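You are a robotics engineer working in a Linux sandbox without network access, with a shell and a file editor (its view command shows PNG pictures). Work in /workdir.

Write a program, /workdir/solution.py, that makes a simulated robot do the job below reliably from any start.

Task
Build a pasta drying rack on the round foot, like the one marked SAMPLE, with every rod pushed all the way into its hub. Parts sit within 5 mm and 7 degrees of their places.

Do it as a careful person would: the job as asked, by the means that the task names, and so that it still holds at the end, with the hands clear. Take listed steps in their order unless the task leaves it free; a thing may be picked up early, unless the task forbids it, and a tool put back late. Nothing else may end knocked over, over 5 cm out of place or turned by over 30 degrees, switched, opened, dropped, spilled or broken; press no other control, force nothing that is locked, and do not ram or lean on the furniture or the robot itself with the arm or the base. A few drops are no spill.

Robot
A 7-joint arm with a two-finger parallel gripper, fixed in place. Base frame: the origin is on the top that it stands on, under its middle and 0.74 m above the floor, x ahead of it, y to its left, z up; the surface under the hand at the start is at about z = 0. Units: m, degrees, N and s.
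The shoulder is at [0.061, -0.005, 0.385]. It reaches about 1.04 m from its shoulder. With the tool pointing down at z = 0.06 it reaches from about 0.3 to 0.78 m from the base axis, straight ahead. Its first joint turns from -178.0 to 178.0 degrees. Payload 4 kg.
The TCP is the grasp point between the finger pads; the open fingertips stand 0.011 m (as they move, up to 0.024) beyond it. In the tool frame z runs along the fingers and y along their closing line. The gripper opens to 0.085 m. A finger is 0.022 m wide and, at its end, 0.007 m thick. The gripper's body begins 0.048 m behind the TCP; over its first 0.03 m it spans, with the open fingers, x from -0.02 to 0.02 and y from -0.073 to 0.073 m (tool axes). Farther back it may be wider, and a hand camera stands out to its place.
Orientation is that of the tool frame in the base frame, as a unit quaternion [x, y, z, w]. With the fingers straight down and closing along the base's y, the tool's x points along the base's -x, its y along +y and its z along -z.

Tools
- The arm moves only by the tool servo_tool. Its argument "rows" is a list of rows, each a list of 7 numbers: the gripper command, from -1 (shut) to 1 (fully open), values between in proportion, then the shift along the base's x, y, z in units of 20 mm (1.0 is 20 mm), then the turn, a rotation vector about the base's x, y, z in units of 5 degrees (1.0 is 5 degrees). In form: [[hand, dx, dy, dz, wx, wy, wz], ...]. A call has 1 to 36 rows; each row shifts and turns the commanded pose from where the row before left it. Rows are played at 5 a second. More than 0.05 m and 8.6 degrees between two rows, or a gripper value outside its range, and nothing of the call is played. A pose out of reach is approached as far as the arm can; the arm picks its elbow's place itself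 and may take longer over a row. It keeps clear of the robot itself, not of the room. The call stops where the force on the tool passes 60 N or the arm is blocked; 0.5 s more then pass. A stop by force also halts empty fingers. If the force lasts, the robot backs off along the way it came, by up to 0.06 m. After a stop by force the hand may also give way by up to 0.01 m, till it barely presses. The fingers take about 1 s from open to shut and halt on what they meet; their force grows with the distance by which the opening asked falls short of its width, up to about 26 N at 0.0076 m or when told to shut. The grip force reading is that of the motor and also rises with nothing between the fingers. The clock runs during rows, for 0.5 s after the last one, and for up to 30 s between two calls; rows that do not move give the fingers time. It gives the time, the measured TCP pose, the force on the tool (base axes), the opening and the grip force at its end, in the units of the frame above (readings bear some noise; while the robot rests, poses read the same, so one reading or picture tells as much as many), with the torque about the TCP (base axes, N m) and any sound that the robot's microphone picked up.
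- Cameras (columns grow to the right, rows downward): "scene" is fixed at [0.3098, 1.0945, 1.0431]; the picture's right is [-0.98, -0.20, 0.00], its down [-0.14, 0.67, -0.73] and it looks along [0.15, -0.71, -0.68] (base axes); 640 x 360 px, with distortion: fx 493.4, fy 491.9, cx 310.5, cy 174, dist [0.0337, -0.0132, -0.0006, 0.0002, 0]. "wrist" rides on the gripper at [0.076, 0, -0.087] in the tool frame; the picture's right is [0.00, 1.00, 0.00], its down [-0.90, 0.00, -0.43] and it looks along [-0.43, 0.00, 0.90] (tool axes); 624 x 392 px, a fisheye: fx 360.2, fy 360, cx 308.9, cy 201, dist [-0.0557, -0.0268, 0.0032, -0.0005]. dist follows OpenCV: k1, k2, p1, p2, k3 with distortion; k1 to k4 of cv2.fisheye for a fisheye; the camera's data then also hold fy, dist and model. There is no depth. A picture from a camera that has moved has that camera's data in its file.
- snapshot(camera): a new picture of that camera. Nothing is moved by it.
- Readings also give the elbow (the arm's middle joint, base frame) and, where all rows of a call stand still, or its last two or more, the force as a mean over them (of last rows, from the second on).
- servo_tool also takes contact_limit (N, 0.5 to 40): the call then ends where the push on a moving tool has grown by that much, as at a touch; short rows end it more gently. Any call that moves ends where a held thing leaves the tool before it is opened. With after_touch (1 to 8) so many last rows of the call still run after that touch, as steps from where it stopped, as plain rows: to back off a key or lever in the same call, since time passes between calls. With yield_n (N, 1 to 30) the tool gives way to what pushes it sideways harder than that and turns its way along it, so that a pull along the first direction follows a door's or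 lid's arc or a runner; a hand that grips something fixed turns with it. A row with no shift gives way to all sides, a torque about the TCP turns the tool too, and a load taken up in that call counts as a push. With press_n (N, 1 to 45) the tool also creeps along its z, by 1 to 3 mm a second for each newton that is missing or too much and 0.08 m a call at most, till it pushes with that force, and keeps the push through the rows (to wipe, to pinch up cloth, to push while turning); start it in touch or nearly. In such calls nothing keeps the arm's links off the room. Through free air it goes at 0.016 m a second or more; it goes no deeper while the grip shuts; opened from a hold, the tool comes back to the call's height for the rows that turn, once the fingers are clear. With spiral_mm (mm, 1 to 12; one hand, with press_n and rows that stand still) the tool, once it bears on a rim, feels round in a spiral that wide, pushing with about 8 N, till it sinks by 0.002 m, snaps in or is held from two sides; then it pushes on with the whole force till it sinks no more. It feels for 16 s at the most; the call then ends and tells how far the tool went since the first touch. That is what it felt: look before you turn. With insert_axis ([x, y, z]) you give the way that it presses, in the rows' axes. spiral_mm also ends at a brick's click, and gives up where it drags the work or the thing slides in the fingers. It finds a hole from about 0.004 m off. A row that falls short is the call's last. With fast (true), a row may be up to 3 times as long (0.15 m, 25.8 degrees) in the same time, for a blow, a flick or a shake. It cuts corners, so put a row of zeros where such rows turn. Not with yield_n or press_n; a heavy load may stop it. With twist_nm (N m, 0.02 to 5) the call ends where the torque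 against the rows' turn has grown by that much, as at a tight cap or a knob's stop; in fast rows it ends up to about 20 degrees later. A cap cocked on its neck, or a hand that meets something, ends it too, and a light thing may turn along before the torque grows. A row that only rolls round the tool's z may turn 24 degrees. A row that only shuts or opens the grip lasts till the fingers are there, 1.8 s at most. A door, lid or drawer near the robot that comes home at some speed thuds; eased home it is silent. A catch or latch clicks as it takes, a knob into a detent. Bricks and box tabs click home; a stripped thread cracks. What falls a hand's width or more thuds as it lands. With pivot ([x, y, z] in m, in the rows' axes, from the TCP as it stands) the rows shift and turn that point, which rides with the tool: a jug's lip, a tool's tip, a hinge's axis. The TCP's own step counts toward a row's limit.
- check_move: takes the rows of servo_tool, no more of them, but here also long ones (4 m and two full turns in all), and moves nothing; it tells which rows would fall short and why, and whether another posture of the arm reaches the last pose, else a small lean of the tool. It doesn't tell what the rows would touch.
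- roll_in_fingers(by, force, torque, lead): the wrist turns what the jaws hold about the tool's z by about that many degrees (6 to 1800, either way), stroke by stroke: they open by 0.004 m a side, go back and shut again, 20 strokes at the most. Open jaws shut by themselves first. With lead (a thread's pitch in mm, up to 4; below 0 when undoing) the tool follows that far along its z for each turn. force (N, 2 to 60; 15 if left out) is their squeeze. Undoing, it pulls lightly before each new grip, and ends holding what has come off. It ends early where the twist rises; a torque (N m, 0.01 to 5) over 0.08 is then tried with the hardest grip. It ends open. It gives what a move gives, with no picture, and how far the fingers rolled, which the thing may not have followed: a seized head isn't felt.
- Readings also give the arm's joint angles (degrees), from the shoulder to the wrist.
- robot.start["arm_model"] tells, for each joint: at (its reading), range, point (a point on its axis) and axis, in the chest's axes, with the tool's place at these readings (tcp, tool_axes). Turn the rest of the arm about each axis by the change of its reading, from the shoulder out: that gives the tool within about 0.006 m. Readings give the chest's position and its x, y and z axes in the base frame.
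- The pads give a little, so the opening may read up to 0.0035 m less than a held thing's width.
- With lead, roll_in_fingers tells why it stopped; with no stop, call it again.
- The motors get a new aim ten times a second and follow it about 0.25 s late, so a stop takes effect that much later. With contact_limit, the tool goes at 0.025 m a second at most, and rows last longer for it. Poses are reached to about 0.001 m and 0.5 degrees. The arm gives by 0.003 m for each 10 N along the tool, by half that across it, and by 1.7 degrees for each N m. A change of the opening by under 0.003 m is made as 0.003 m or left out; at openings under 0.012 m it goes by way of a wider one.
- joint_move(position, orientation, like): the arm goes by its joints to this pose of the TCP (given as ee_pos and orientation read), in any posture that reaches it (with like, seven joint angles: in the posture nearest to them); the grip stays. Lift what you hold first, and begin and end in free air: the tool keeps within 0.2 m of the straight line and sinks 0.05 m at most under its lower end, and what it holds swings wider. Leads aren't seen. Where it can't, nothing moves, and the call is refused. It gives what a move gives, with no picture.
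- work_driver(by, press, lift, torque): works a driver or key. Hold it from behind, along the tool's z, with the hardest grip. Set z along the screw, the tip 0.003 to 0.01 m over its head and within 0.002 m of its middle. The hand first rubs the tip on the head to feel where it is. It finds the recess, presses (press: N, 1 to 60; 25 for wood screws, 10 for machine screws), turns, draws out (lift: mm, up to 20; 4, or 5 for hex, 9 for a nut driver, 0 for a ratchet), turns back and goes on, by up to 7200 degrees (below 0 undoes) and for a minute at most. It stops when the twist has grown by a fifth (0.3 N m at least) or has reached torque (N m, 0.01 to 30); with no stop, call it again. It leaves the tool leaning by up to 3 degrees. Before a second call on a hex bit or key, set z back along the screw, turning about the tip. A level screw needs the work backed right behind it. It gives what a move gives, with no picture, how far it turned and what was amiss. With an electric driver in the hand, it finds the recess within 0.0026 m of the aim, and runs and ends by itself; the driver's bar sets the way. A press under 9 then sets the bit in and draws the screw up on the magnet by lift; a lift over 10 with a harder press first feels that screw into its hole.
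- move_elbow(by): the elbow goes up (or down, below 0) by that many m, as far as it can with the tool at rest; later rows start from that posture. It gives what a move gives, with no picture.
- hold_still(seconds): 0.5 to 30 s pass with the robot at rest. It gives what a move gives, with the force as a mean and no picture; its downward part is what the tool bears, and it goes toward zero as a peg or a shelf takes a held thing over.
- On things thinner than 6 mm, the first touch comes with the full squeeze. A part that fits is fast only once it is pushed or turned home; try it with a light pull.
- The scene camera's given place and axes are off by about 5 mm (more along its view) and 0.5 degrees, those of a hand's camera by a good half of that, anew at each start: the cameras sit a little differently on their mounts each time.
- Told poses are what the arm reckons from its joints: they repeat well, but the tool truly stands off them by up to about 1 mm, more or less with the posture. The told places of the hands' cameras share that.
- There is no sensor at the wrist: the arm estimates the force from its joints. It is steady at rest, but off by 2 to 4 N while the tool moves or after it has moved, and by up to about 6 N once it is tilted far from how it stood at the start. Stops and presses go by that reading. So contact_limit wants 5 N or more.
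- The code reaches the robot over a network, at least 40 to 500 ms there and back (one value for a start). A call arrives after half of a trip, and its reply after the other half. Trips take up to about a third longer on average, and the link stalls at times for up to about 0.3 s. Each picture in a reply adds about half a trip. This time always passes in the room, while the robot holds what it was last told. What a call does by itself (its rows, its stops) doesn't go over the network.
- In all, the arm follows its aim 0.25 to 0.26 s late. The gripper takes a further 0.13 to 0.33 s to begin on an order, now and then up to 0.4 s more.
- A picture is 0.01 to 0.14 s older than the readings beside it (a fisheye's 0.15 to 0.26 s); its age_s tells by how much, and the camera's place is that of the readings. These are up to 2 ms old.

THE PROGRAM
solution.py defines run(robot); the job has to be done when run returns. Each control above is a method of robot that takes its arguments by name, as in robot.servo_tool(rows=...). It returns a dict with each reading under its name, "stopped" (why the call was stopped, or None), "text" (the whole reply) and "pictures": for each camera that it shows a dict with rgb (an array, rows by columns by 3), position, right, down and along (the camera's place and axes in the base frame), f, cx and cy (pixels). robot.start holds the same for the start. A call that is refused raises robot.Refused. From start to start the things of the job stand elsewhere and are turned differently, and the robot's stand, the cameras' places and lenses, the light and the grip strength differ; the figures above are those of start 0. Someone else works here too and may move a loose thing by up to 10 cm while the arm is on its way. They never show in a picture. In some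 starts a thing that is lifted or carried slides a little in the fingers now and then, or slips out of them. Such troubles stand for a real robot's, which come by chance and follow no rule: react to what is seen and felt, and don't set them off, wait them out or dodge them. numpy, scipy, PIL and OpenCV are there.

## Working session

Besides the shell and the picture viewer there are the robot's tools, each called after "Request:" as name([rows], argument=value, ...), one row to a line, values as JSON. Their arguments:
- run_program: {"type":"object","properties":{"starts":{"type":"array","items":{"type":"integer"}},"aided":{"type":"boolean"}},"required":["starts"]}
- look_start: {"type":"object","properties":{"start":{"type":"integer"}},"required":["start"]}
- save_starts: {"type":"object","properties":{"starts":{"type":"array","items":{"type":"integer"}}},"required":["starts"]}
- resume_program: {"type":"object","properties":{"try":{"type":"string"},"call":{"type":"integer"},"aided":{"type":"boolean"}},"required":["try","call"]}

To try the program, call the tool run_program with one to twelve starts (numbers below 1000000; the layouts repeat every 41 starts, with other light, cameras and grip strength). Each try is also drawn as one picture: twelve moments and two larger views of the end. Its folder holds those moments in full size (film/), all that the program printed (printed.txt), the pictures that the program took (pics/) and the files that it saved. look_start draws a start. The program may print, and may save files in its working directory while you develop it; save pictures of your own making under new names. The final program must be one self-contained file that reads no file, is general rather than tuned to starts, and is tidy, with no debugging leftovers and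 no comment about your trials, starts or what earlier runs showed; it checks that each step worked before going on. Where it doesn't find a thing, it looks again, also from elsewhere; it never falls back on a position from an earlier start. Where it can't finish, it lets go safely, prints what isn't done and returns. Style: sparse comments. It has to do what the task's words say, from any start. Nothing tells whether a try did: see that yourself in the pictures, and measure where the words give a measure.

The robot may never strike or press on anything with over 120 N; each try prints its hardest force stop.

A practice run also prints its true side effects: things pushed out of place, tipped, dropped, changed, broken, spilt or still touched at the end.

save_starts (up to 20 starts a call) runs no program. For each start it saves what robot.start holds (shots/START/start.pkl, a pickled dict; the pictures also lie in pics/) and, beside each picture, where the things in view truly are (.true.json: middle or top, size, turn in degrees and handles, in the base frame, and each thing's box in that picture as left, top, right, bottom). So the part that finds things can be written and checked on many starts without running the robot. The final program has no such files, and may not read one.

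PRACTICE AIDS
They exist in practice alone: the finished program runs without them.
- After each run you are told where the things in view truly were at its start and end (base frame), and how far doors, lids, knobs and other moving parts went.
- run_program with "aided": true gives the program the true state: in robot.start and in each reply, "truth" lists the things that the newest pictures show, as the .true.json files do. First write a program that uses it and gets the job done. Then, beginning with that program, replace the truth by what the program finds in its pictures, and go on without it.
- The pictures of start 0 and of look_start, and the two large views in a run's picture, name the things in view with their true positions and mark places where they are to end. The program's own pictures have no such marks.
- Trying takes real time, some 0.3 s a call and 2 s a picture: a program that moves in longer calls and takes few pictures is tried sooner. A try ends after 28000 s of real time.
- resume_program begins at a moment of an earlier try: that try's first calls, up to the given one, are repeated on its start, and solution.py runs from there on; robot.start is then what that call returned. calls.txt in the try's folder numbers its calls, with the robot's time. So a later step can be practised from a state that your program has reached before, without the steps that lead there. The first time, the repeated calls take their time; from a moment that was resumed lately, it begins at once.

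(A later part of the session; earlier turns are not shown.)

View /workdir/pics/m_s0.png

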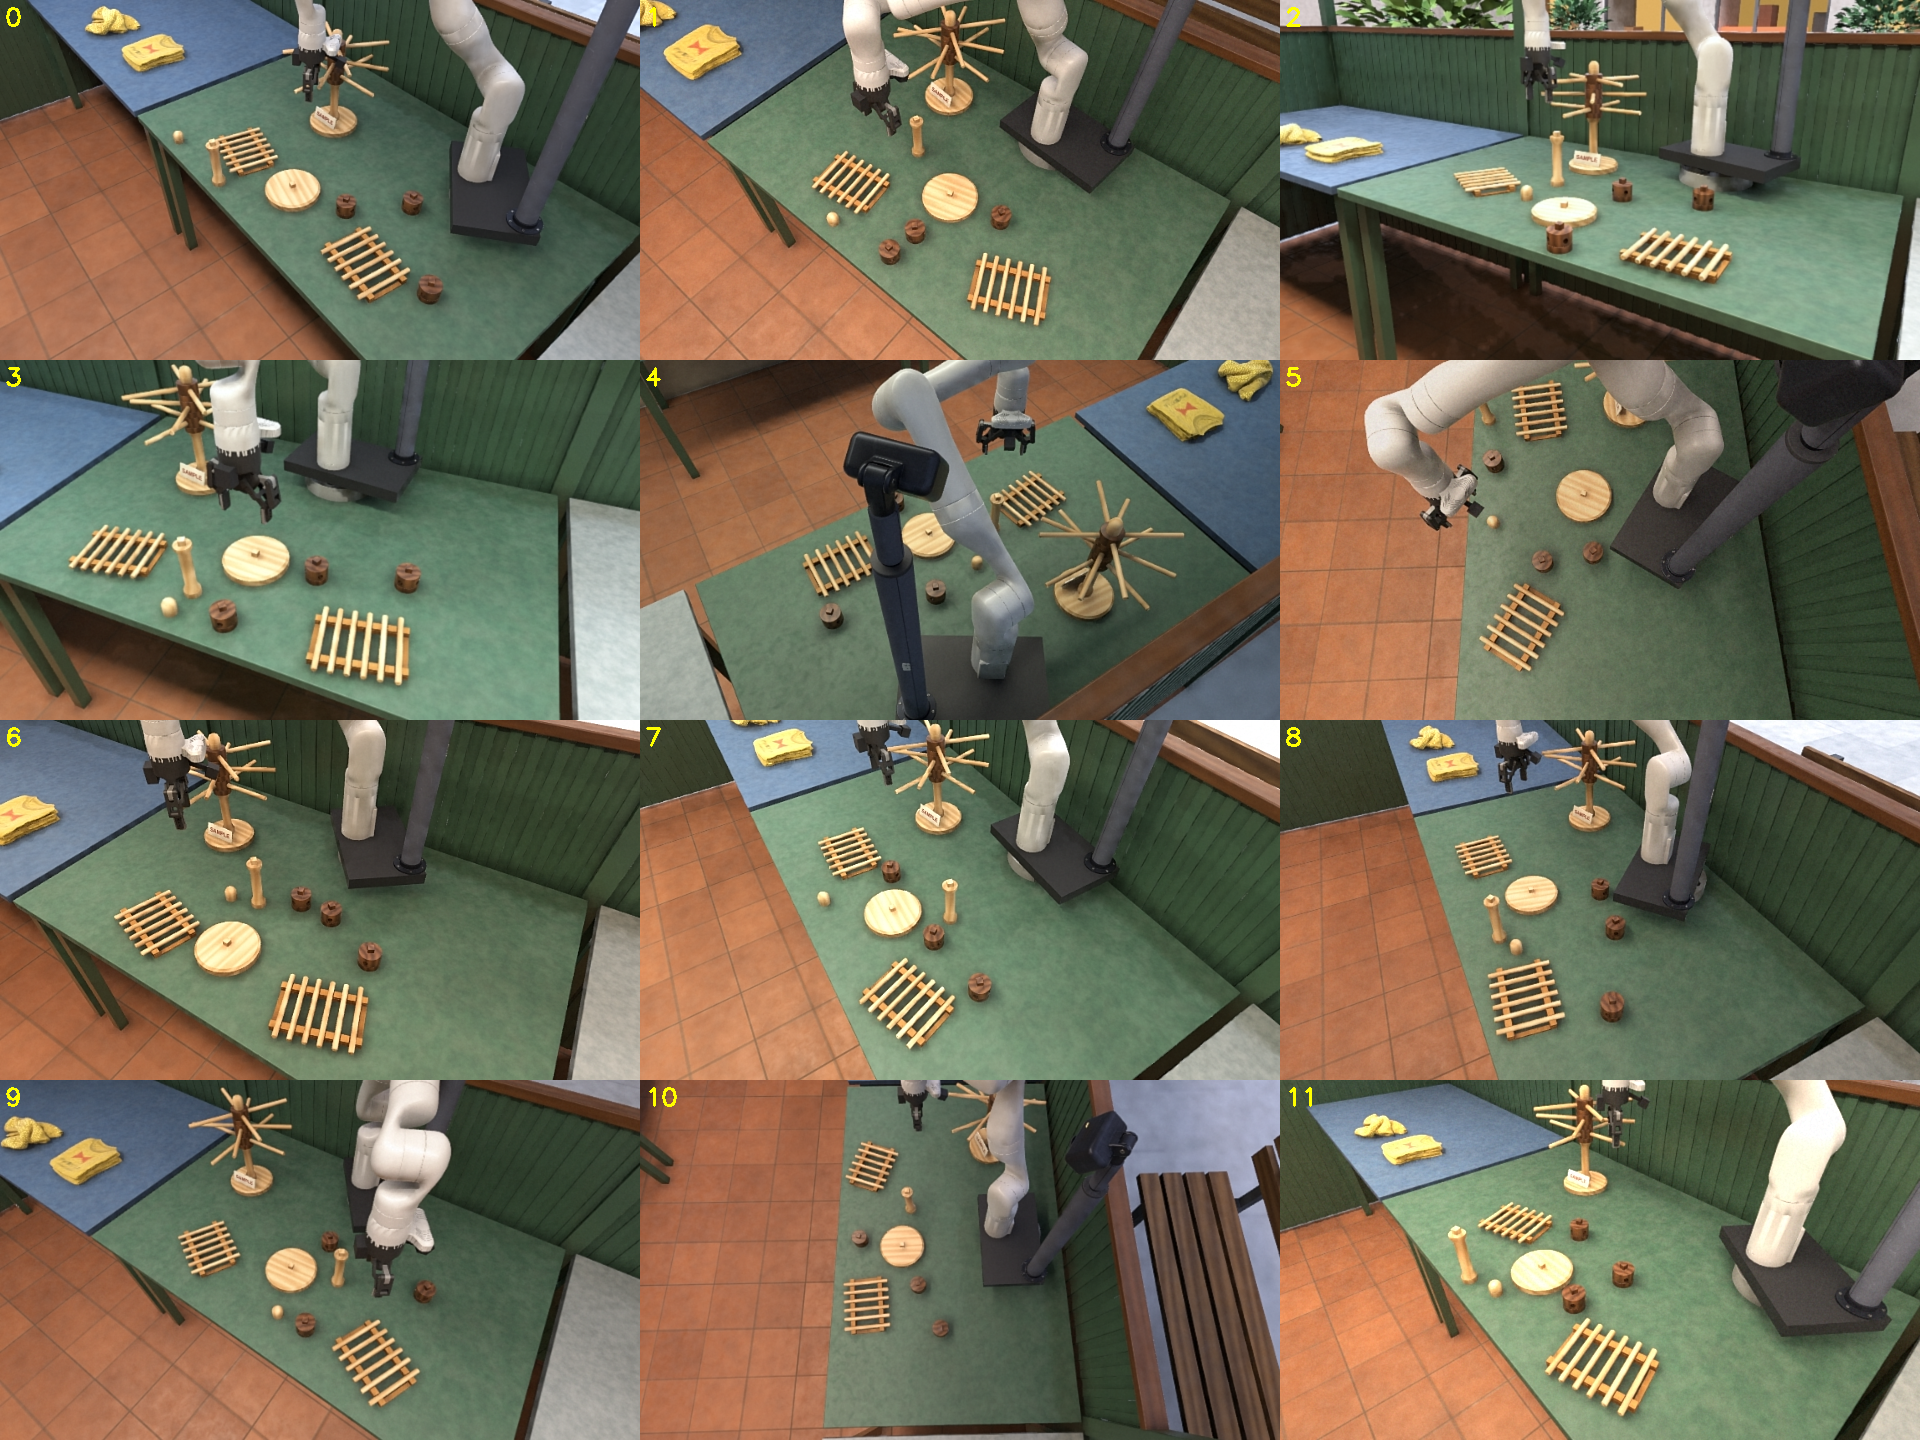

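View /workdir/pics/m_w0.png

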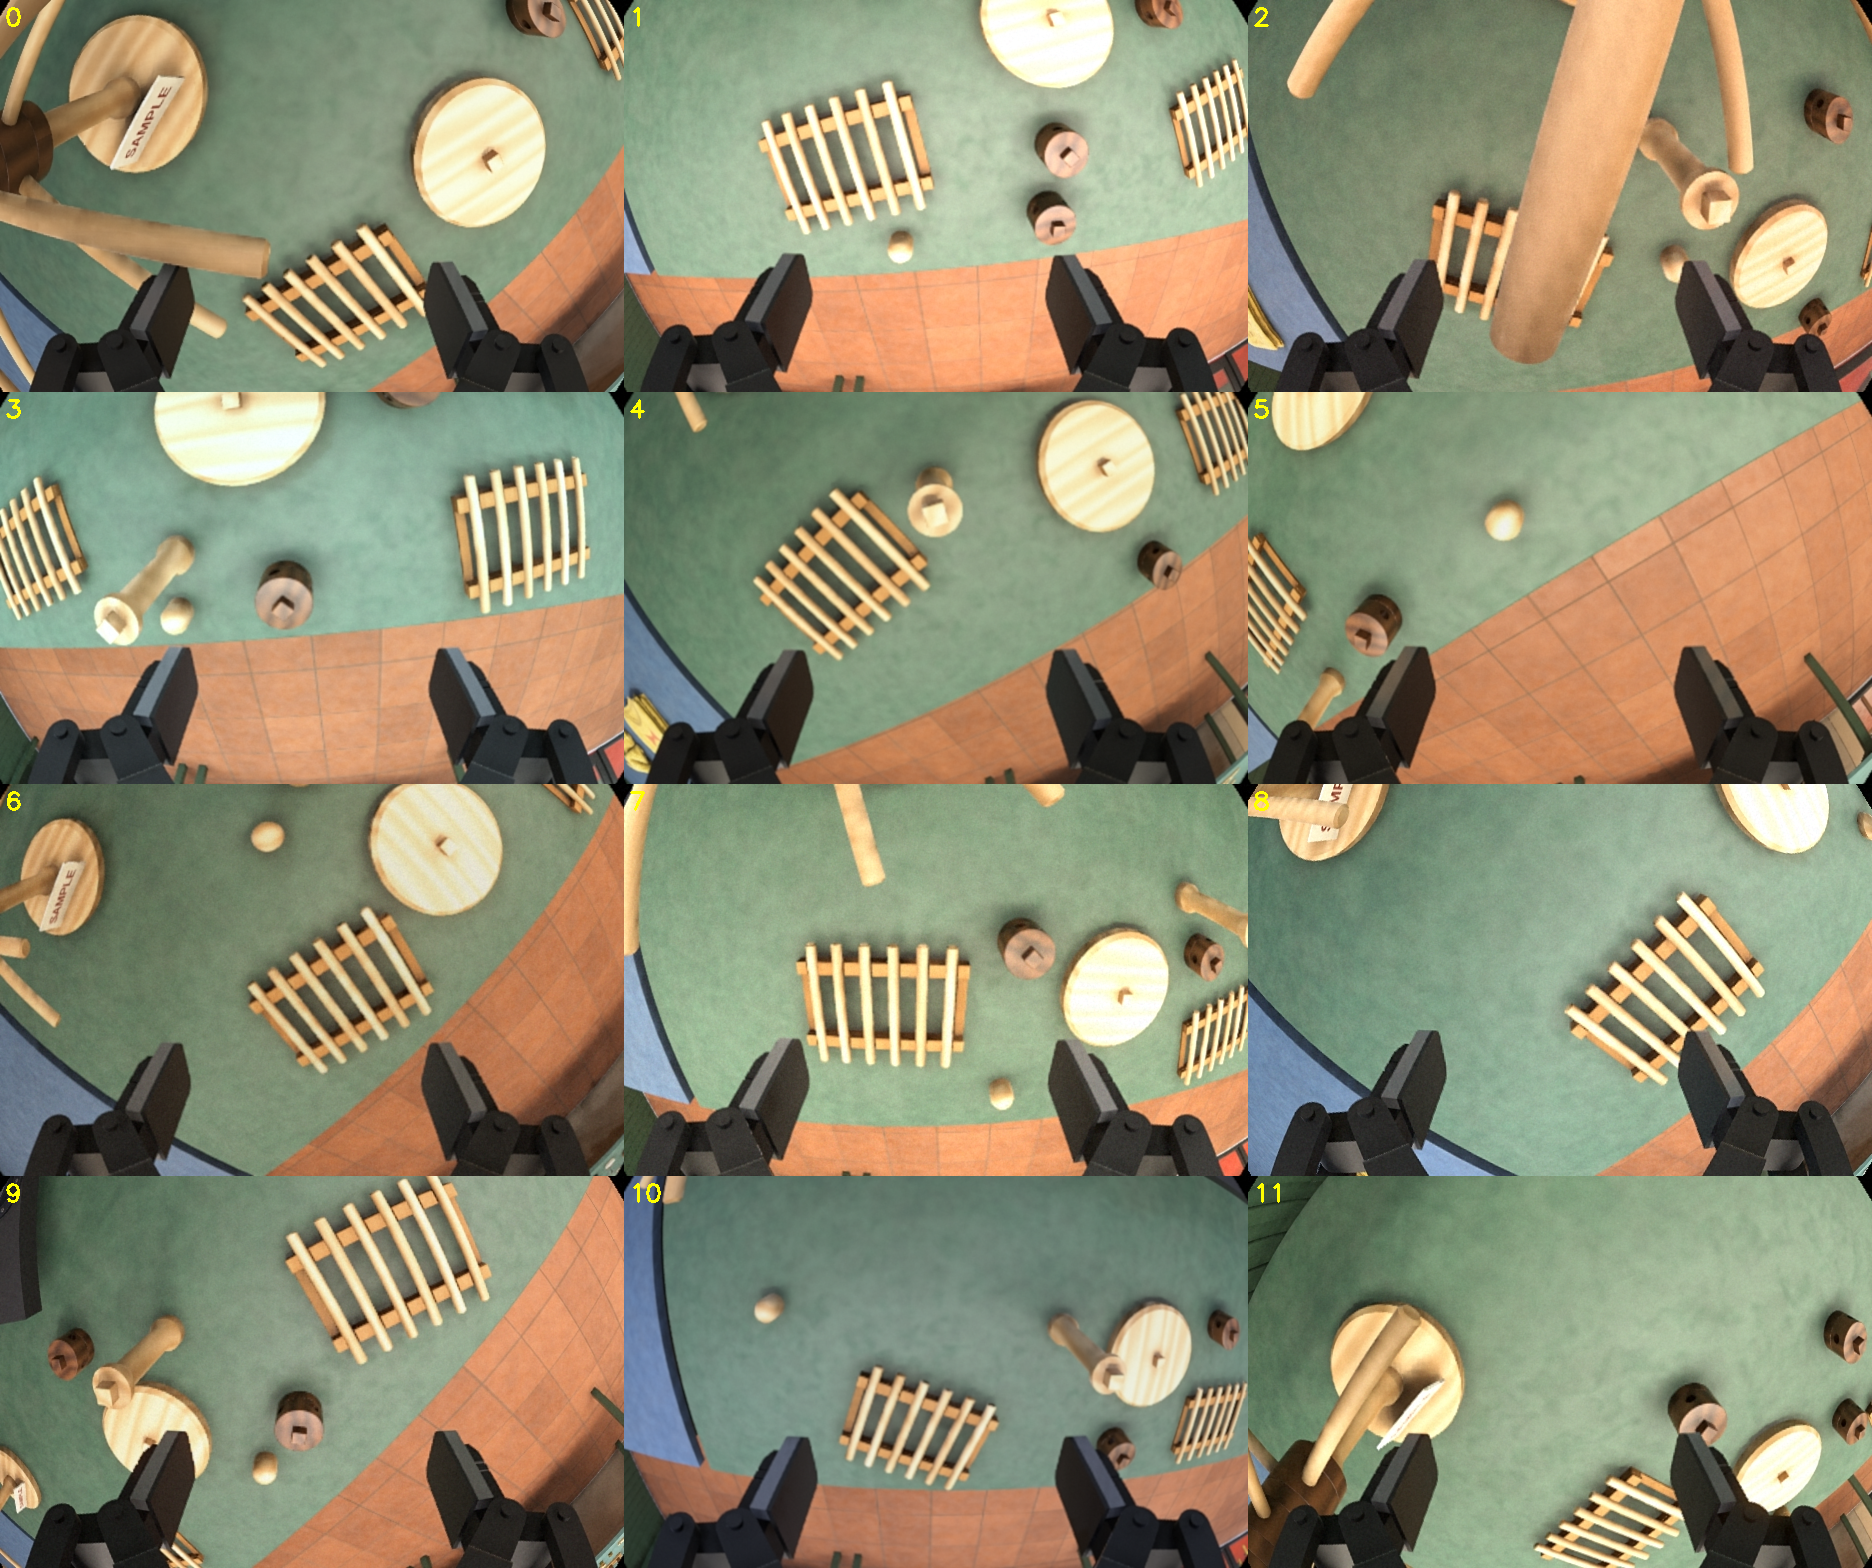

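```bash
cd /workdir; cat > zoom.py <<'E'
import pickle, numpy as np, cv2, sys
L=[(2,(240,40,400,190)),(1,(240,0,400,130)),(7,(220,0,380,130)),(9,(160,0,320,130)),(4,(390,110,550,270)),(6,(140,0,300,140))]
ims=[]
for i,b in L:
    s=pickle.load(open(f'shots/{i}/start.pkl','rb'))
    im=s['pictures']['scene']['rgb'][:,:,::-1][b[1]:b[3],b[0]:b[2]]
    im=cv2.resize(im,None,fx=4,fy=4,interpolation=cv2.INTER_CUBIC)
    c=np.zeros((640,640,3),np.uint8); c[:im.shape[0],:im.shape[1]]=im; ims.append(c)
cv2.imwrite('pics/z.png',np.vstack([np.hstack(ims[:3]),np.hstack(ims[3:])]))
E
python3 zoom.py
cat > peek2.py <<'E'
import pickle, json, numpy as np
for i in range(40):
    t=json.load(open(f'shots/{i}/pics/000_scene.true.json'))['things']
    s=pickle.load(open(f'shots/{i}/start.pkl','rb'))
    f=[x for x in t if x['name']=='round rack foot'][0]
    p=[x for x in t if x['name']=='rack post']
    h=[x['centre'][:2] for x in t if x['name']=='rack hub']
    r=np.array([x['centre'] for x in t if x['name']=='drying rod'])
    rr=np.hypot(r[:,0],r[:,1])
    print(i,'foot',f['centre'],round(np.hypot(*f['centre'][:2]),2),f['yaw'],'post',p and p[0]['centre'][:2],'hubs',h,'rods r',rr.min().round(2),rr.max().round(2), set(x['name'] for x in t)-{'round rack foot','rack post','rack hub','drying rod'}, s['ee_pos'])
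E
python3 peek2.py
```

```text
0 foot [0.569, 0.084, 0.02] 0.58 127.0 post [0.799, 0.087] hubs [[0.163, 0.368], [0.218, 0.081], [0.402, 0.132]] rods r 0.45 0.82 set() [0.5475, -0.0988, 0.2489]
1 foot [0.387, -0.076, 0.02] 0.39 114.0 post [0.337, -0.271] hubs [[0.634, -0.057], [0.542, -0.057], [0.337, 0.079]] rods r 0.53 0.7 set() [0.4997, -0.2117, 0.3284]
2 foot [0.535, -0.095, 0.02] 0.54 119.0 post [0.387, -0.299] hubs [[0.228, 0.108], [0.336, -0.081], [0.665, 0.041]] rods r 0.57 0.73 set() [0.3743, -0.3938, 0.253]
3 foot [0.431, -0.029, 0.02] 0.43 96.0 post [0.585, -0.102] hubs [[0.623, 0.016], [0.407, 0.127], [0.329, 0.325]] rods r 0.61 0.73 set() [0.5421, 0.0412, 0.2626]
4 foot [0.488, 0.166, 0.02] 0.52 -51.0 post [0.523, -0.032] hubs [[0.608, 0.277], [0.207, 0.417], [0.285, 0.139]] rods r 0.55 0.72 set() [0.5418, -0.035, 0.3238]
5 foot [0.275, 0.102, 0.02] 0.29 -169.0 post [0.672, 0.036] hubs [[0.564, 0.154], [0.158, 0.24], [0.264, 0.336]] rods r 0.48 0.62 set() [0.4502, 0.3568, 0.247]
6 foot [0.445, 0.338, 0.02] 0.56 -130.0 post [0.366, 0.181] hubs [[0.172, 0.261], [0.247, 0.197], [0.1, 0.414]] rods r 0.59 0.7 set() [0.511, 0.1886, 0.3147]
7 foot [0.516, -0.03, 0.02] 0.52 92.0 post [0.381, 0.067] hubs [[0.458, -0.17], [0.458, 0.113], [0.43, 0.3]] rods r 0.6 0.67 set() [0.406, -0.2721, 0.2994]
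8 foot [0.387, 0.23, 0.02] 0.45 -141.0 post [0.386, 0.42] hubs [[0.091, 0.272], [0.192, 0.136], [0.009, 0.516]] rods r 0.57 0.71 set() [0.5435, -0.0012, 0.2517]
9 foot [0.325, 0.315, 0.02] 0.45 -26.0 post [0.179, 0.361] hubs [[0.285, 0.515], [-0.078, 0.418], [0.194, 0.215]] rods r 0.56 0.66 set() [0.1331, 0.525, 0.2953]
10 foot [0.412, 0.032, 0.02] 0.41 4.0 post [0.379, -0.125] hubs [[0.569, 0.001], [0.353, 0.19], [0.276, 0.35]] rods r 0.57 0.64 set() [0.3224, -0.2945, 0.3489]
11 foot [0.608, -0.089, 0.02] 0.61 132.0 post [0.799, -0.083] hubs [[0.527, 0.034], [0.498, -0.258], [0.396, -0.044]] rods r 0.5 0.85 set() [0.3823, -0.4103, 0.2472]
12 foot [0.441, 0.088, 0.02] 0.45 137.0 post [0.391, -0.129] hubs [[0.242, 0.315], [0.207, 0.155], [0.379, 0.54]] rods r 0.56 0.62 set() [0.5816, -0.0747, 0.2743]
13 foot [0.54, -0.155, 0.02] 0.56 142.0 post [0.445, -0.243] hubs [[0.357, -0.12], [0.628, -0.028], [0.249, -0.188]] rods r 0.41 0.89 set() [0.433, 0.1356, 0.2846]
14 foot [0.337, -0.105, 0.02] 0.35 110.0 post [0.619, -0.119] hubs [[0.65, -0.032], [0.526, -0.106], [0.406, 0.294]] rods r 0.56 0.64 set() [0.3606, -0.3039, 0.3448]
15 foot [0.423, 0.242, 0.02] 0.49 126.0 post [0.451, 0.042] hubs [[0.495, 0.398], [0.195, 0.322], [0.116, 0.375]] rods r 0.54 0.68 set() [0.2153, 0.4547, 0.2592]
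16 foot [0.485, 0.158, 0.02] 0.51 126.0 post [0.404, 0.304] hubs [[0.411, -0.025], [0.669, 0.183], [0.312, 0.085]] rods r 0.5 0.8 set() [0.5031, 0.0587, 0.31]
17 foot [0.546, -0.245, 0.02] 0.6 148.0 post [0.523, -0.404] hubs [[0.39, -0.152], [0.381, -0.252], [0.328, 0.01]] rods r 0.54 0.73 set() [0.4551, 0.0959, 0.2638]
18 foot [0.327, 0.385, 0.02] 0.51 42.0 post [0.468, 0.208] hubs [[0.059, 0.417], [0.301, 0.195], [0.337, 0.581]] rods r 0.62 0.69 set() [0.1309, 0.441, 0.3414]
19 foot [0.5, -0.104, 0.02] 0.51 121.0 post [0.662, -0.173] hubs [[0.649, -0.084], [0.603, 0.144], [0.339, -0.121]] rods r 0.51 0.83 set() [0.5093, 0.1893, 0.3499]
20 foot [0.296, 0.254, 0.02] 0.39 -35.0 post [0.478, 0.15] hubs [[0.453, 0.3], [0.387, 0.086], [0.031, 0.277]] rods r 0.43 0.65 set() [0.1931, 0.4834, 0.2963]
21 foot [0.458, 0.135, 0.02] 0.48 20.0 post [0.556, -0.076] hubs [[0.569, 0.294], [0.284, 0.541], [0.51, 0.38]] rods r 0.43 0.78 set() [0.4944, 0.2492, 0.3225]
22 foot [0.603, 0.212, 0.02] 0.64 -132.0 post [0.75, 0.189] hubs [[0.433, 0.28], [0.465, 0.394], [0.154, 0.612]] rods r 0.43 0.77 set() [0.3797, 0.3885, 0.3056]
23 foot [0.439, -0.248, 0.02] 0.5 80.0 post [0.51, -0.385] hubs [[0.513, -0.097], [0.285, -0.242], [0.253, 0.154]] rods r 0.4 0.75 set() [0.2936, -0.3537, 0.3492]
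24 foot [0.59, 0.146, 0.02] 0.61 51.0 post [0.522, -0.155] hubs [[0.438, 0.388], [0.335, 0.114], [0.461, 0.058]] rods r 0.4 0.72 set() [0.3642, 0.4036, 0.3386]
25 foot [0.407, 0.266, 0.02] 0.49 126.0 post [0.466, -0.018] hubs [[0.468, 0.434], [0.4, 0.087], [0.263, 0.117]] rods r 0.54 0.69 set() [0.5548, 0.1393, 0.2951]
26 foot [0.399, 0.01, 0.02] 0.4 3.0 post [0.268, -0.058] hubs [[0.53, -0.134], [0.559, -0.016], [0.154, 0.235]] rods r 0.49 0.68 set() [0.4286, 0.3009, 0.2447]
27 foot [0.386, 0.239, 0.02] 0.45 117.0 post [0.261, 0.067] hubs [[0.398, 0.434], [-0.017, 0.257], [0.061, 0.359]] rods r 0.53 0.73 set() [0.4166, 0.1846, 0.3171]
28 foot [0.464, 0.072, 0.02] 0.47 45.0 post [0.529, -0.11] hubs [[0.596, 0.256], [0.516, 0.328], [0.266, 0.157]] rods r 0.54 0.79 set() [0.4611, 0.2874, 0.3517]
29 foot [0.4, 0.293, 0.02] 0.5 -162.0 post [0.51, 0.177] hubs [[0.524, 0.383], [0.083, 0.367], [0.181, 0.257]] rods r 0.61 0.75 set() [0.5428, -0.027, 0.2701]
30 foot [0.546, 0.181, 0.02] 0.58 49.0 post [0.363, 0.092] hubs [[0.286, 0.055], [0.327, -0.039], [0.193, 0.311]] rods r 0.51 0.71 set() [0.5422, 0.0457, 0.2633]
31 foot [0.34, 0.047, 0.02] 0.34 -69.0 post [0.496, -0.096] hubs [[0.6, -0.008], [0.569, 0.119], [0.471, 0.195]] rods r 0.55 0.68 set() [0.4914, 0.3271, 0.3118]
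32 foot [0.555, 0.038, 0.02] 0.56 157.0 post [0.77, 0.073] hubs [[0.552, 0.222], [0.332, -0.002], [0.422, 0.156]] rods r 0.4 0.84 set() [0.5415, 0.0495, 0.3003]
33 foot [0.346, 0.254, 0.02] 0.43 127.0 post [0.457, 0.066] hubs [[0.491, 0.288], [0.114, 0.53], [0.017, 0.334]] rods r 0.57 0.65 set() [0.1469, 0.4353, 0.3343]
34 foot [0.23, 0.247, 0.02] 0.34 -145.0 post [0.584, 0.006] hubs [[0.303, 0.514], [0.398, 0.456], [0.409, 0.317]] rods r 0.43 0.69 set() [0.3526, 0.4131, 0.3341]
35 foot [0.619, 0.189, 0.02] 0.65 6.0 post [0.639, 0.009] hubs [[0.385, -0.033], [0.424, 0.17], [0.277, 0.17]] rods r 0.53 0.83 set() [0.5312, 0.026, 0.282]
36 foot [0.363, 0.19, 0.02] 0.41 129.0 post [0.677, -0.121] hubs [[0.509, 0.23], [0.302, 0.021], [0.215, 0.661]] rods r 0.48 0.62 set() [0.5518, 0.1888, 0.2799]
37 foot [0.412, 0.156, 0.02] 0.44 -150.0 post [0.604, -0.004] hubs [[0.439, 0.354], [0.171, 0.116], [0.304, 0.311]] rods r 0.41 0.75 set() [0.377, 0.4338, 0.2642]
38 foot [0.487, -0.132, 0.02] 0.5 104.0 post [0.403, -0.36] hubs [[0.664, -0.144], [0.193, 0.07], [0.537, 0.051]] rods r 0.45 0.78 set() [0.2468, -0.3495, 0.291]
39 foot [0.23, 0.168, 0.02] 0.28 12.0 post [0.5, 0.342] hubs [[0.47, 0.107], [0.307, 0.327], [0.381, 0.387]] rods r 0.5 0.76 set() [0.1266, 0.4791, 0.2715]
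```

View /workdir/pics/z.png

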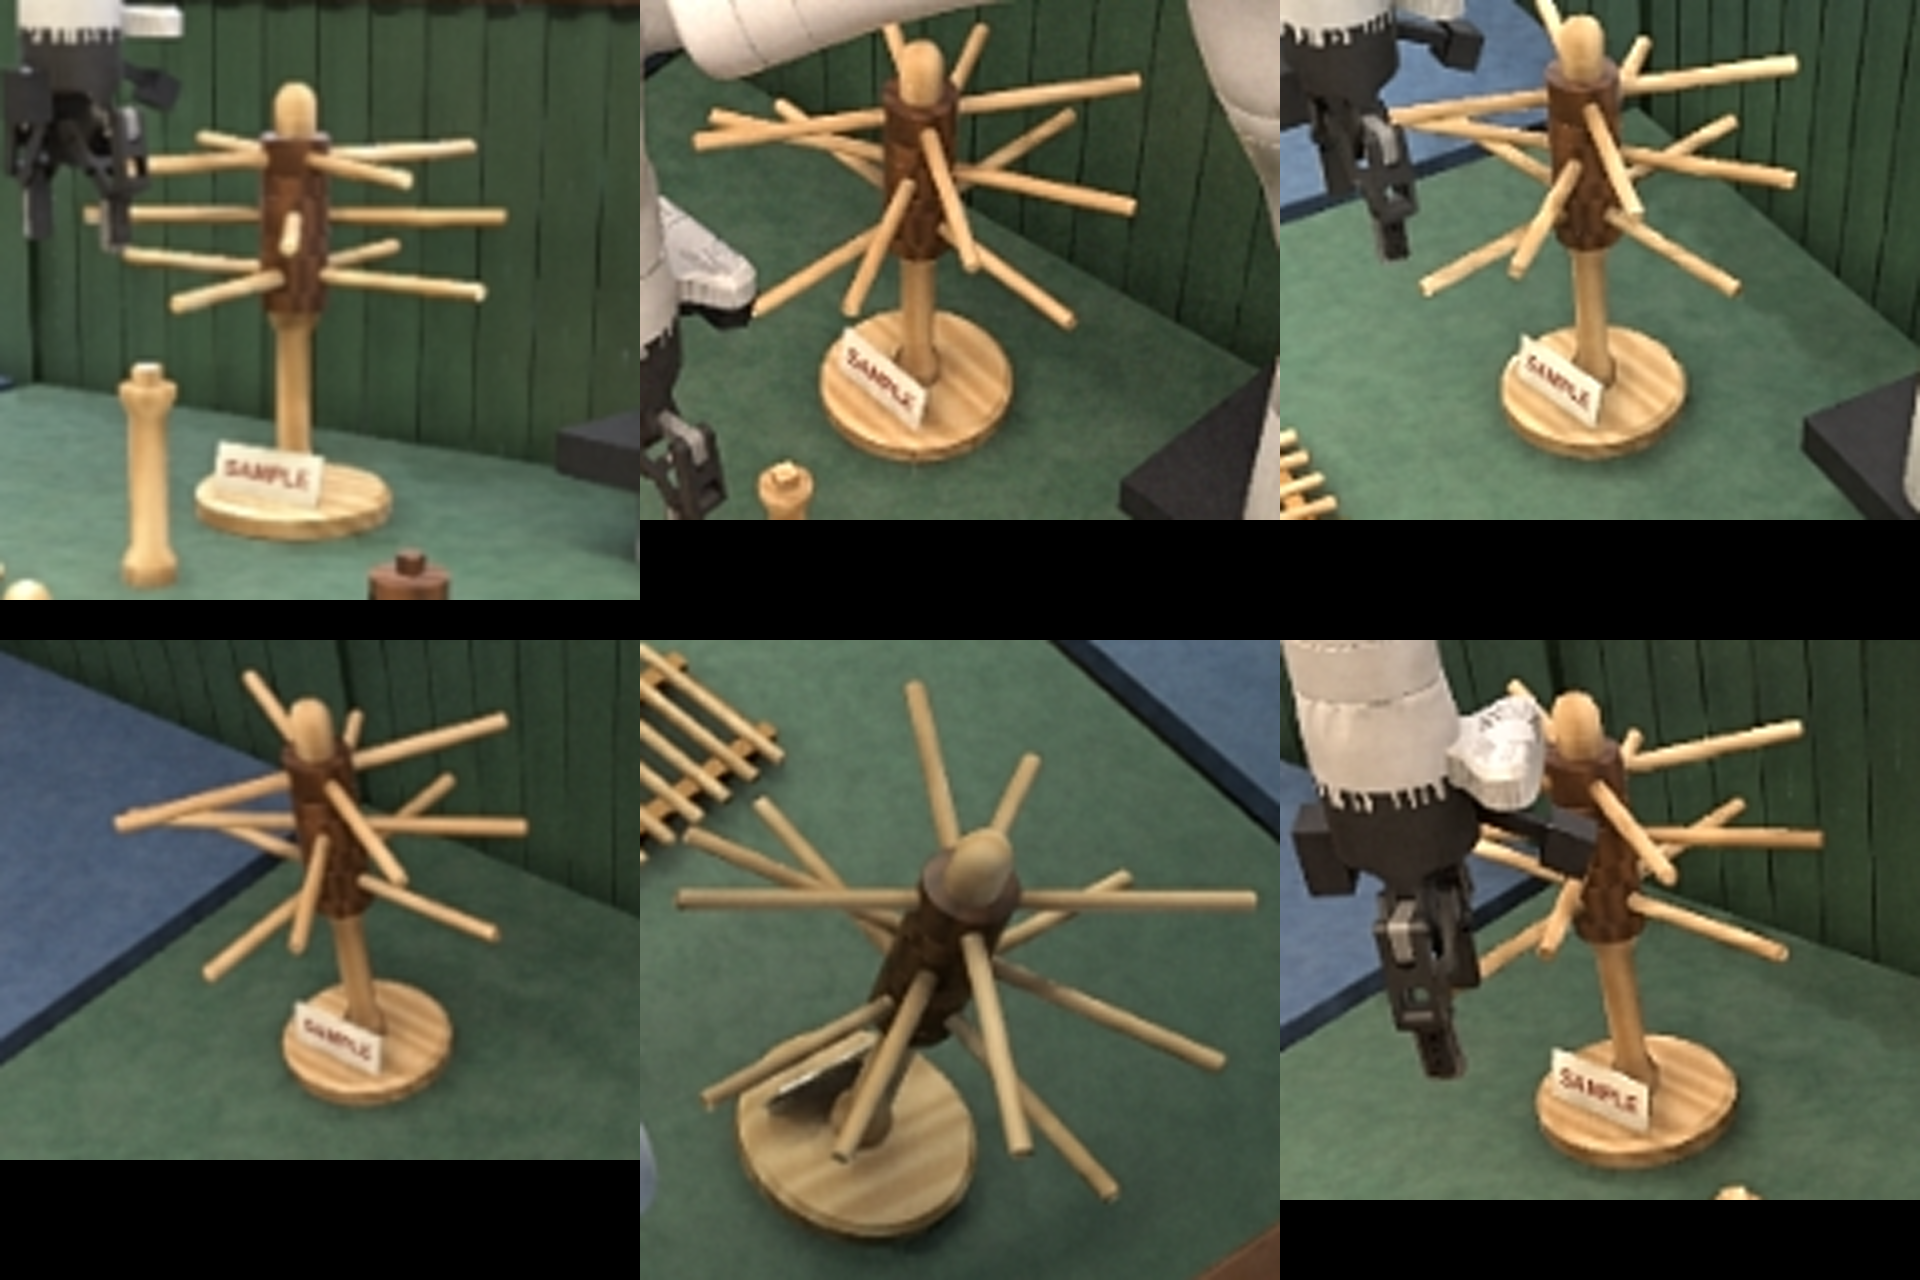

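Request:
look_start(start=3)

```text
time_s: 0.0
ee_pos: [0.5421, 0.0412, 0.2626]
orientation: [0.001, 1.0, 0.0, 0.001]
force: [0.0, 0.0, 0.0]
ft_torque: [0.0, 0.0, 0.0]
grip_width: 0.0851
finger_force: 0.1
joint angles: [-28.7, 46.0, -60.2, 90.1, 42.0, 68.9, 140.2]
elbow: [0.318, -0.1513, 0.6811]
chest position: [0.0, 0.0, 0.3848]
chest axes: [[1.0, -0.0005, 0.0], [0.0005, 1.0, 0.0], [0.0, 0.0, 1.0]]
pictures: runs/003_start3/pics/000_scene.png, runs/003_start3/pics/000_wrist.png
```

```bash
mkdir -p /workdir/dev && cd /workdir && cat > dev/lib0.py <<'E'
import numpy as np, cv2, time, pickle, os
from scipy.spatial.transform import Rotation as Rot
np.set_printoptions(precision=4, suppress=True, linewidth=160)
Z = np.array([0., 0., 1.])
def unit(v):
    v = np.asarray(v, float); return v / np.linalg.norm(v)
def rz(a): return Rot.from_euler('z', a, degrees=True).as_matrix()
def ry(a): return Rot.from_euler('y', a, degrees=True).as_matrix()
def rx(a): return Rot.from_euler('x', a, degrees=True).as_matrix()
DOWN = np.diag([-1., 1., -1.])
def tool(yaw, lean=0.):
    return rz(yaw) @ ry(-lean) @ DOWN
CAM = np.array([0.076, 0, -0.087])
class A:
    def __init__(s, robot):
        s.r = robot; s.take(robot.start); s.g = 1.0; s.log = []
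    def take(s, o):
        s.o = o
        if 'ee_pos' in o:
            s.p = np.array(o['ee_pos']); s.R = Rot.from_quat(o['orientation']).as_matrix()
        return o
    def rows(s, p, R, g, step=0.04, astep=8.):
        d = np.asarray(p) - s.p; w = Rot.from_matrix(R @ s.R.T).as_rotvec(degrees=True)
        n = int(max(1, np.ceil(np.linalg.norm(d) / step), np.ceil(np.linalg.norm(w) / astep)))
        return [[g, *(d / n / 0.02), *(w / n / 5)]] * n
    def go(s, p, R=None, g=None, step=0.04, astep=8., tag='', **k):
        R = s.R if R is None else R
        if g is not None: s.g = g
        rows = s.rows(p, R, s.g, step, astep)
        t = time.time()
        for i in range(0, len(rows), 36):
            o = s.take(s.r.servo_tool(rows=[list(map(float, x)) for x in rows[i:i + 36]], **k))
            if o['stopped']: break
        print('go', tag, 'err', (s.p - p) * 1e3, Rot.from_matrix(s.R @ R.T).as_rotvec(degrees=True).round(2), 'F', o['force'], 'T', o['ft_torque'], 'w', o['grip_width'], o['finger_force'], 'q', o['joint angles'], 'stop', o['stopped'], 't', o['time_s'], 'real %.1f' % (time.time() - t), list(o.get('pictures', {})))
        return o
    def grip(s, w):
        s.g = float(np.clip(w / 0.085 * 2 - 1, -1, 1))
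        o = s.take(s.r.servo_tool(rows=[[s.g, 0, 0, 0, 0, 0, 0]]))
        print('grip', w, o['grip_width'], o['finger_force'], o['force'], o['stopped'], s.p)
        return o
    def snap(s, name, cam='wrist'):
        o = s.r.snapshot(camera=cam)
        d = dict(o['pictures'][cam]); d['p'] = s.p.copy(); d['R'] = s.R.copy(); d['truth'] = o.get('truth'); d['w'] = s.o.get('grip_width'); d['q'] = s.o.get('joint angles')
        pickle.dump(d, open(name + '.pkl', 'wb'))
        return o
    def look(s, target, yaw, lean, dist, name):
        R = tool(yaw, lean); along = R @ unit([-0.43, 0, 0.9])
        c = np.asarray(target) - along * dist
        s.go(c - R @ CAM, R, tag=name)
        return s.snap(name)
E
cat > dev/e1.py <<'E'
def run(robot):
    a = A(robot)
    print(os.getcwd(), [x for x in dir(robot) if not x.startswith('_')])
    T = robot.start['truth']
    print(T)
    T = T['things'] if isinstance(T, dict) else T
    hubs = [np.array(t['centre']) for t in T if t['name'] == 'rack hub']
    foot = [np.array(t['centre']) for t in T if t['name'] == 'round rack foot'][0]
    h = sorted(hubs, key=lambda c: -c[1])[0]
    o = a.go(a.p + [0, 0, 0.05]); print(o['text'])
    a.go([h[0], h[1], 0.25], tool(45))
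    o = a.look(h + [0, 0, 0.02], 45, -25, 0.14, 'hub_top'); print(o['text'])
    a.look(h, 45, 0, 0.15, 'hub_25')
    a.look(h, 45, 25, 0.17, 'hub_50')
    a.look(h, 90, 25, 0.17, 'hub_50b')
    a.go(a.p + [0, 0, 0.2], tool(30))
    a.go([foot[0] - 0.03, foot[1] + 0.05, 0.26], tool(0))
    a.look(foot + [0, 0, 0.01], 0, -10, 0.15, 'foot')
E
cat dev/lib0.py dev/e1.py > solution.py
```

```text
(no output)
```

Request:
run_program(starts=[3], aided=true)

```text
start 3: the program ran to its end; ended at 22 s after 14 calls; force stops 0; side effects: none; picture: runs/004_start3/film.png
truly, at the start (base frame, m): round rack foot middle [0.431, -0.029, 0.02], turned 96.0 degrees; rack post middle [0.585, -0.102, 0.083], turned -140.0 degrees; rack hub middle [0.623, 0.016, 0.031], turned 21.0 degrees; drying rod middle [0.592, -0.419, 0.018], turned 106.0 degrees; drying rod middle [0.584, -0.39, 0.018], turned 106.0 degrees; drying rod middle [0.575, -0.359, 0.018], turned 106.0 degrees; drying rod middle [0.566, -0.329, 0.018], turned 106.0 degrees; rack hub middle [0.407, 0.127, 0.031], turned 136.0 degrees; drying rod middle [0.557, -0.298, 0.018], turned 106.0 degrees; drying rod middle [0.548, -0.267, 0.018], turned 106.0 degrees; drying rod middle [0.571, 0.221, 0.018], turned 107.0 degrees; drying rod middle [0.561, 0.252, 0.018], turned 107.0 degrees; rack hub middle [0.329, 0.325, 0.031], turned -17.0 degrees; drying rod middle [0.552, 0.282, 0.018], turned 107.0 degrees; drying rod middle [0.542, 0.313, 0.018], turned 107.0 degrees; drying rod middle [0.532, 0.343, 0.018], turned 107.0 degrees
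truly, at the end (base frame, m): round rack foot middle [0.431, -0.029, 0.02], turned 96.0 degrees; rack post middle [0.585, -0.102, 0.083], turned -140.0 degrees; rack hub middle [0.623, 0.016, 0.031], turned 21.0 degrees; drying rod middle [0.592, -0.419, 0.018], turned 106.0 degrees; drying rod middle [0.584, -0.39, 0.018], turned 106.0 degrees; drying rod middle [0.575, -0.359, 0.018], turned 106.0 degrees; drying rod middle [0.566, -0.329, 0.018], turned 106.0 degrees; rack hub middle [0.407, 0.127, 0.031], turned 136.0 degrees; drying rod middle [0.557, -0.298, 0.018], turned 106.0 degrees; drying rod middle [0.548, -0.267, 0.018], turned 106.0 degrees; drying rod middle [0.571, 0.221, 0.018], turned 107.0 degrees; drying rod middle [0.561, 0.252, 0.018], turned 107.0 degrees; rack hub middle [0.354, 0.375, 0.031], turned -18.0 degrees; drying rod middle [0.552, 0.282, 0.018], turned 107.0 degrees; drying rod middle [0.542, 0.313, 0.018], turned 107.0 degrees; drying rod middle [0.532, 0.343, 0.018], turned 107.0 degrees
{'name': 'drying rod', 'centre': [0.552, 0.282, 0.018], 'size': [0.012, 0.012, 0.16], 'yaw': 107.0, 'tilt': 90, 'foot_top_z': [0.011, 0.025]}, {'name': 'drying rod', 'centre': [0.542, 0.313, 0.018], 'size': [0.012, 0.012, 0.16], 'yaw': 107.0, 'tilt': 90, 'foot_top_z': [0.011, 0.025]}, {'name': 'drying rod', 'centre': [0.532, 0.343, 0.018], 'size': [0.012, 0.012, 0.16], 'yaw': 107.0, 'tilt': 90, 'foot_top_z': [0.011, 0.025]}]
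go  err [-0.7  0.2  0.6] [0. 0. 0.] F [0.0, -1.9, -1.3] T [0.19, -0.15, -0.28] w 0.0851 0.1 q [-29.5, 42.5, -62.6, 85.7, 38.4, 75.1, 143.1] stop None t 1.0 real 1.4 []
time_s: 1.0
ee_pos: [0.5414, 0.0414, 0.3132]
orientation: [0.001, 1.0, 0.0, 0.001]
force: [0.0, -1.9, -1.3]
ft_torque: [0.19, -0.15, -0.28]
grip_width: 0.0851
finger_force: 0.1
joint angles: [-29.5, 42.5, -62.6, 85.7, 38.4, 75.1, 143.1]
elbow: [0.2999, -0.146, 0.699]
joints allow a turn about the tool's z of: [360.0, -50.0]
chest position: [0.0, 0.0, 0.3848]
chest axes: [[1.0, 0.0, 0.0], [0.0, 1.0, 0.0], [0.0, 0.0, 1.0]]
go  err [ 0.6  0.4 -0.2] [-0.11 -0.04 -0.08] F [-0.5, -1.1, -0.5] T [0.26, -0.15, -0.05] w 0.0851 0.1 q [10.1, 44.0, -66.4, 103.0, 45.0, 64.5, 132.7] stop None t 3.7 real 3.1 []
go hub_top err [0.4222 0.2222 0.0739] [-0.01 -0.    0.04] F [-1.1, -1.2, 0.9] T [0.23, -0.17, 0.05] w 0.0851 0.2 q [24.7, 73.9, -53.3, 74.5, 44.9, 81.0, 144.1] stop None t 6.1 real 3.3 []
taken
go hub_25 err [-0.415  -1.015  -0.6456] [0.   0.   0.03] F [1.1, -0.5, -0.6] T [0.03, 0.26, 0.04] w 0.0851 0.0 q [19.1, 59.6, -49.4, 108.5, 65.2, 46.1, 119.1] stop None t 8.8 real 3.0 []
go hub_50 err [ 0.1017 -0.0983  0.1822] [ 0.18 -0.05 -0.05] F [0.1, -1.1, -1.6] T [0.17, -0.05, 0.06] w 0.0851 0.1 q [18.9, 58.9, -49.4, 139.5, 128.9, 52.3, 52.9] stop None t 11.2 real 2.6 []
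go hub_50b err [0.7    0.4996 0.7822] [-0.17  0.14  0.11] F [0.3, -0.3, -1.5] T [0.09, 0.03, 0.07] w 0.0851 0.1 q [6.8, 51.2, -35.2, 130.0, 147.7, 9.0, 94.8] stop None t 13.4 real 2.6 []
go  err [-0.8  0.1 -0.9] [-0.19 -0.17 -0.34] F [-0.7, -0.7, 0.3] T [0.0, -0.04, -0.14] w 0.0851 0.1 q [85.6, 26.0, 52.7, 105.7, 156.5, -60.1, 6.0] stop None t 16.5 real 3.2 []
go  err [-0.3 -0.6 -0.4] [0.46 0.11 0.23] F [-0.6, -0.7, -1.0] T [0.03, 0.01, 0.13] w 0.0851 0.0 q [48.5, 23.8, 60.7, 119.6, 152.8, -51.6, 27.9] stop None t 18.8 real 3.0 []
go foot err [0.9422 0.6    0.9572] [-0.46 -0.13  0.04] F [-0.3, -1.1, -0.2] T [-0.05, -0.07, -0.08] w 0.0851 0.0 q [23.2, 54.7, 41.2, 108.1, 134.9, -46.5, 44.2] stop None t 21.3 real 2.6 []
```

```bash
cd /workdir; ls -R runs/004_start3; head -c 600 runs/004_start3/printed.txt; echo; cat runs/004_start3/calls.txt | cut -c1-200
cat > dev/m.py <<'E'
import sys, cv2, numpy as np, pickle
out=sys.argv[1]; cols=int(sys.argv[2]); sc=float(sys.argv[3]); ims=[]
for f in sys.argv[4:]:
    im=pickle.load(open(f,'rb'))['rgb'][:,:,::-1].copy() if f.endswith('.pkl') else cv2.imread(f)
    im=cv2.resize(im,(int(624*sc),int(392*sc)),interpolation=cv2.INTER_CUBIC if sc>1 else cv2.INTER_AREA)
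    cv2.putText(im,f.split('/')[-1][:-4],(5,20),0,0.6,(0,255,255),2); ims.append(im)
while len(ims)%cols: ims.append(np.zeros_like(ims[0]))
cv2.imwrite(out,np.vstack([np.hstack(ims[k:k+cols]) for k in range(0,len(ims),cols)]))
E
python3 dev/m.py pics/a.png 2 1.3 runs/004_start3/pics/*wrist.png
```

```text
runs/004_start3:
calls.txt
film
film.png
foot.pkl
hub_25.pkl
hub_50.pkl
hub_50b.pkl
hub_top.pkl
pics
printed.txt
solution.py

runs/004_start3/film:
00_0s.png
01_0s.png
02_6s.png
03_6s.png
04_6s.png
05_11s.png
06_11s.png
07_16s.png
08_16s.png
09_16s.png
10_22s.png
11_22s.png

runs/004_start3/pics:
000_scene.json
000_scene.png
000_wrist.json
000_wrist.png
005_wrist.json
005_wrist.png
007_wrist.json
007_wrist.png
010_wrist.json
010_wrist.png
012_wrist.json
012_wrist.png
017_wrist.json
017_wrist.png
/workdir/runs/004_start3 ['Refused', 'start']
[{'name': 'round rack foot', 'centre': [0.431, -0.029, 0.02], 'size': [0.164, 0.164, 0.039], 'yaw': 96.0, 'tilt': 0, 'foot_top_z': [0.0, 0.039]}, {'name': 'rack post', 'centre': [0.585, -0.102, 0.083], 'size': [0.04, 0.04, 0.165], 'yaw': -140.0, 'tilt': 0, 'foot_top_z': [0.0, 0.165]}, {'name': 'rack hub', 'centre': [0.623, 0.016, 0.031], 'size': [0.056, 0.056, 0.061], 'yaw': 21.0, 'tilt': 0, 'foot_top_z': [0.0, 0.061]}, {'name': 'drying rod', 'centre': [0.592, -0.419, 0.018], 'size': [0.012, 0.012, 0.16], 'yaw': 106.0, 'tilt': 90, 'foot_top_z': [0.
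1 1.0 s servo_tool
2 3.7 s servo_tool
3 6.1 s servo_tool
4 6.4 s snapshot
5 8.8 s servo_tool
6 9.0 s snapshot
7 11.2 s servo_tool
8 11.4 s snapshot
9 13.4 s servo_tool
10 13.6 s snapshot
11 16.5 s servo_tool
12 18.8 s servo_tool
13 21.3 s servo_tool
14 21.5 s snapshot
```

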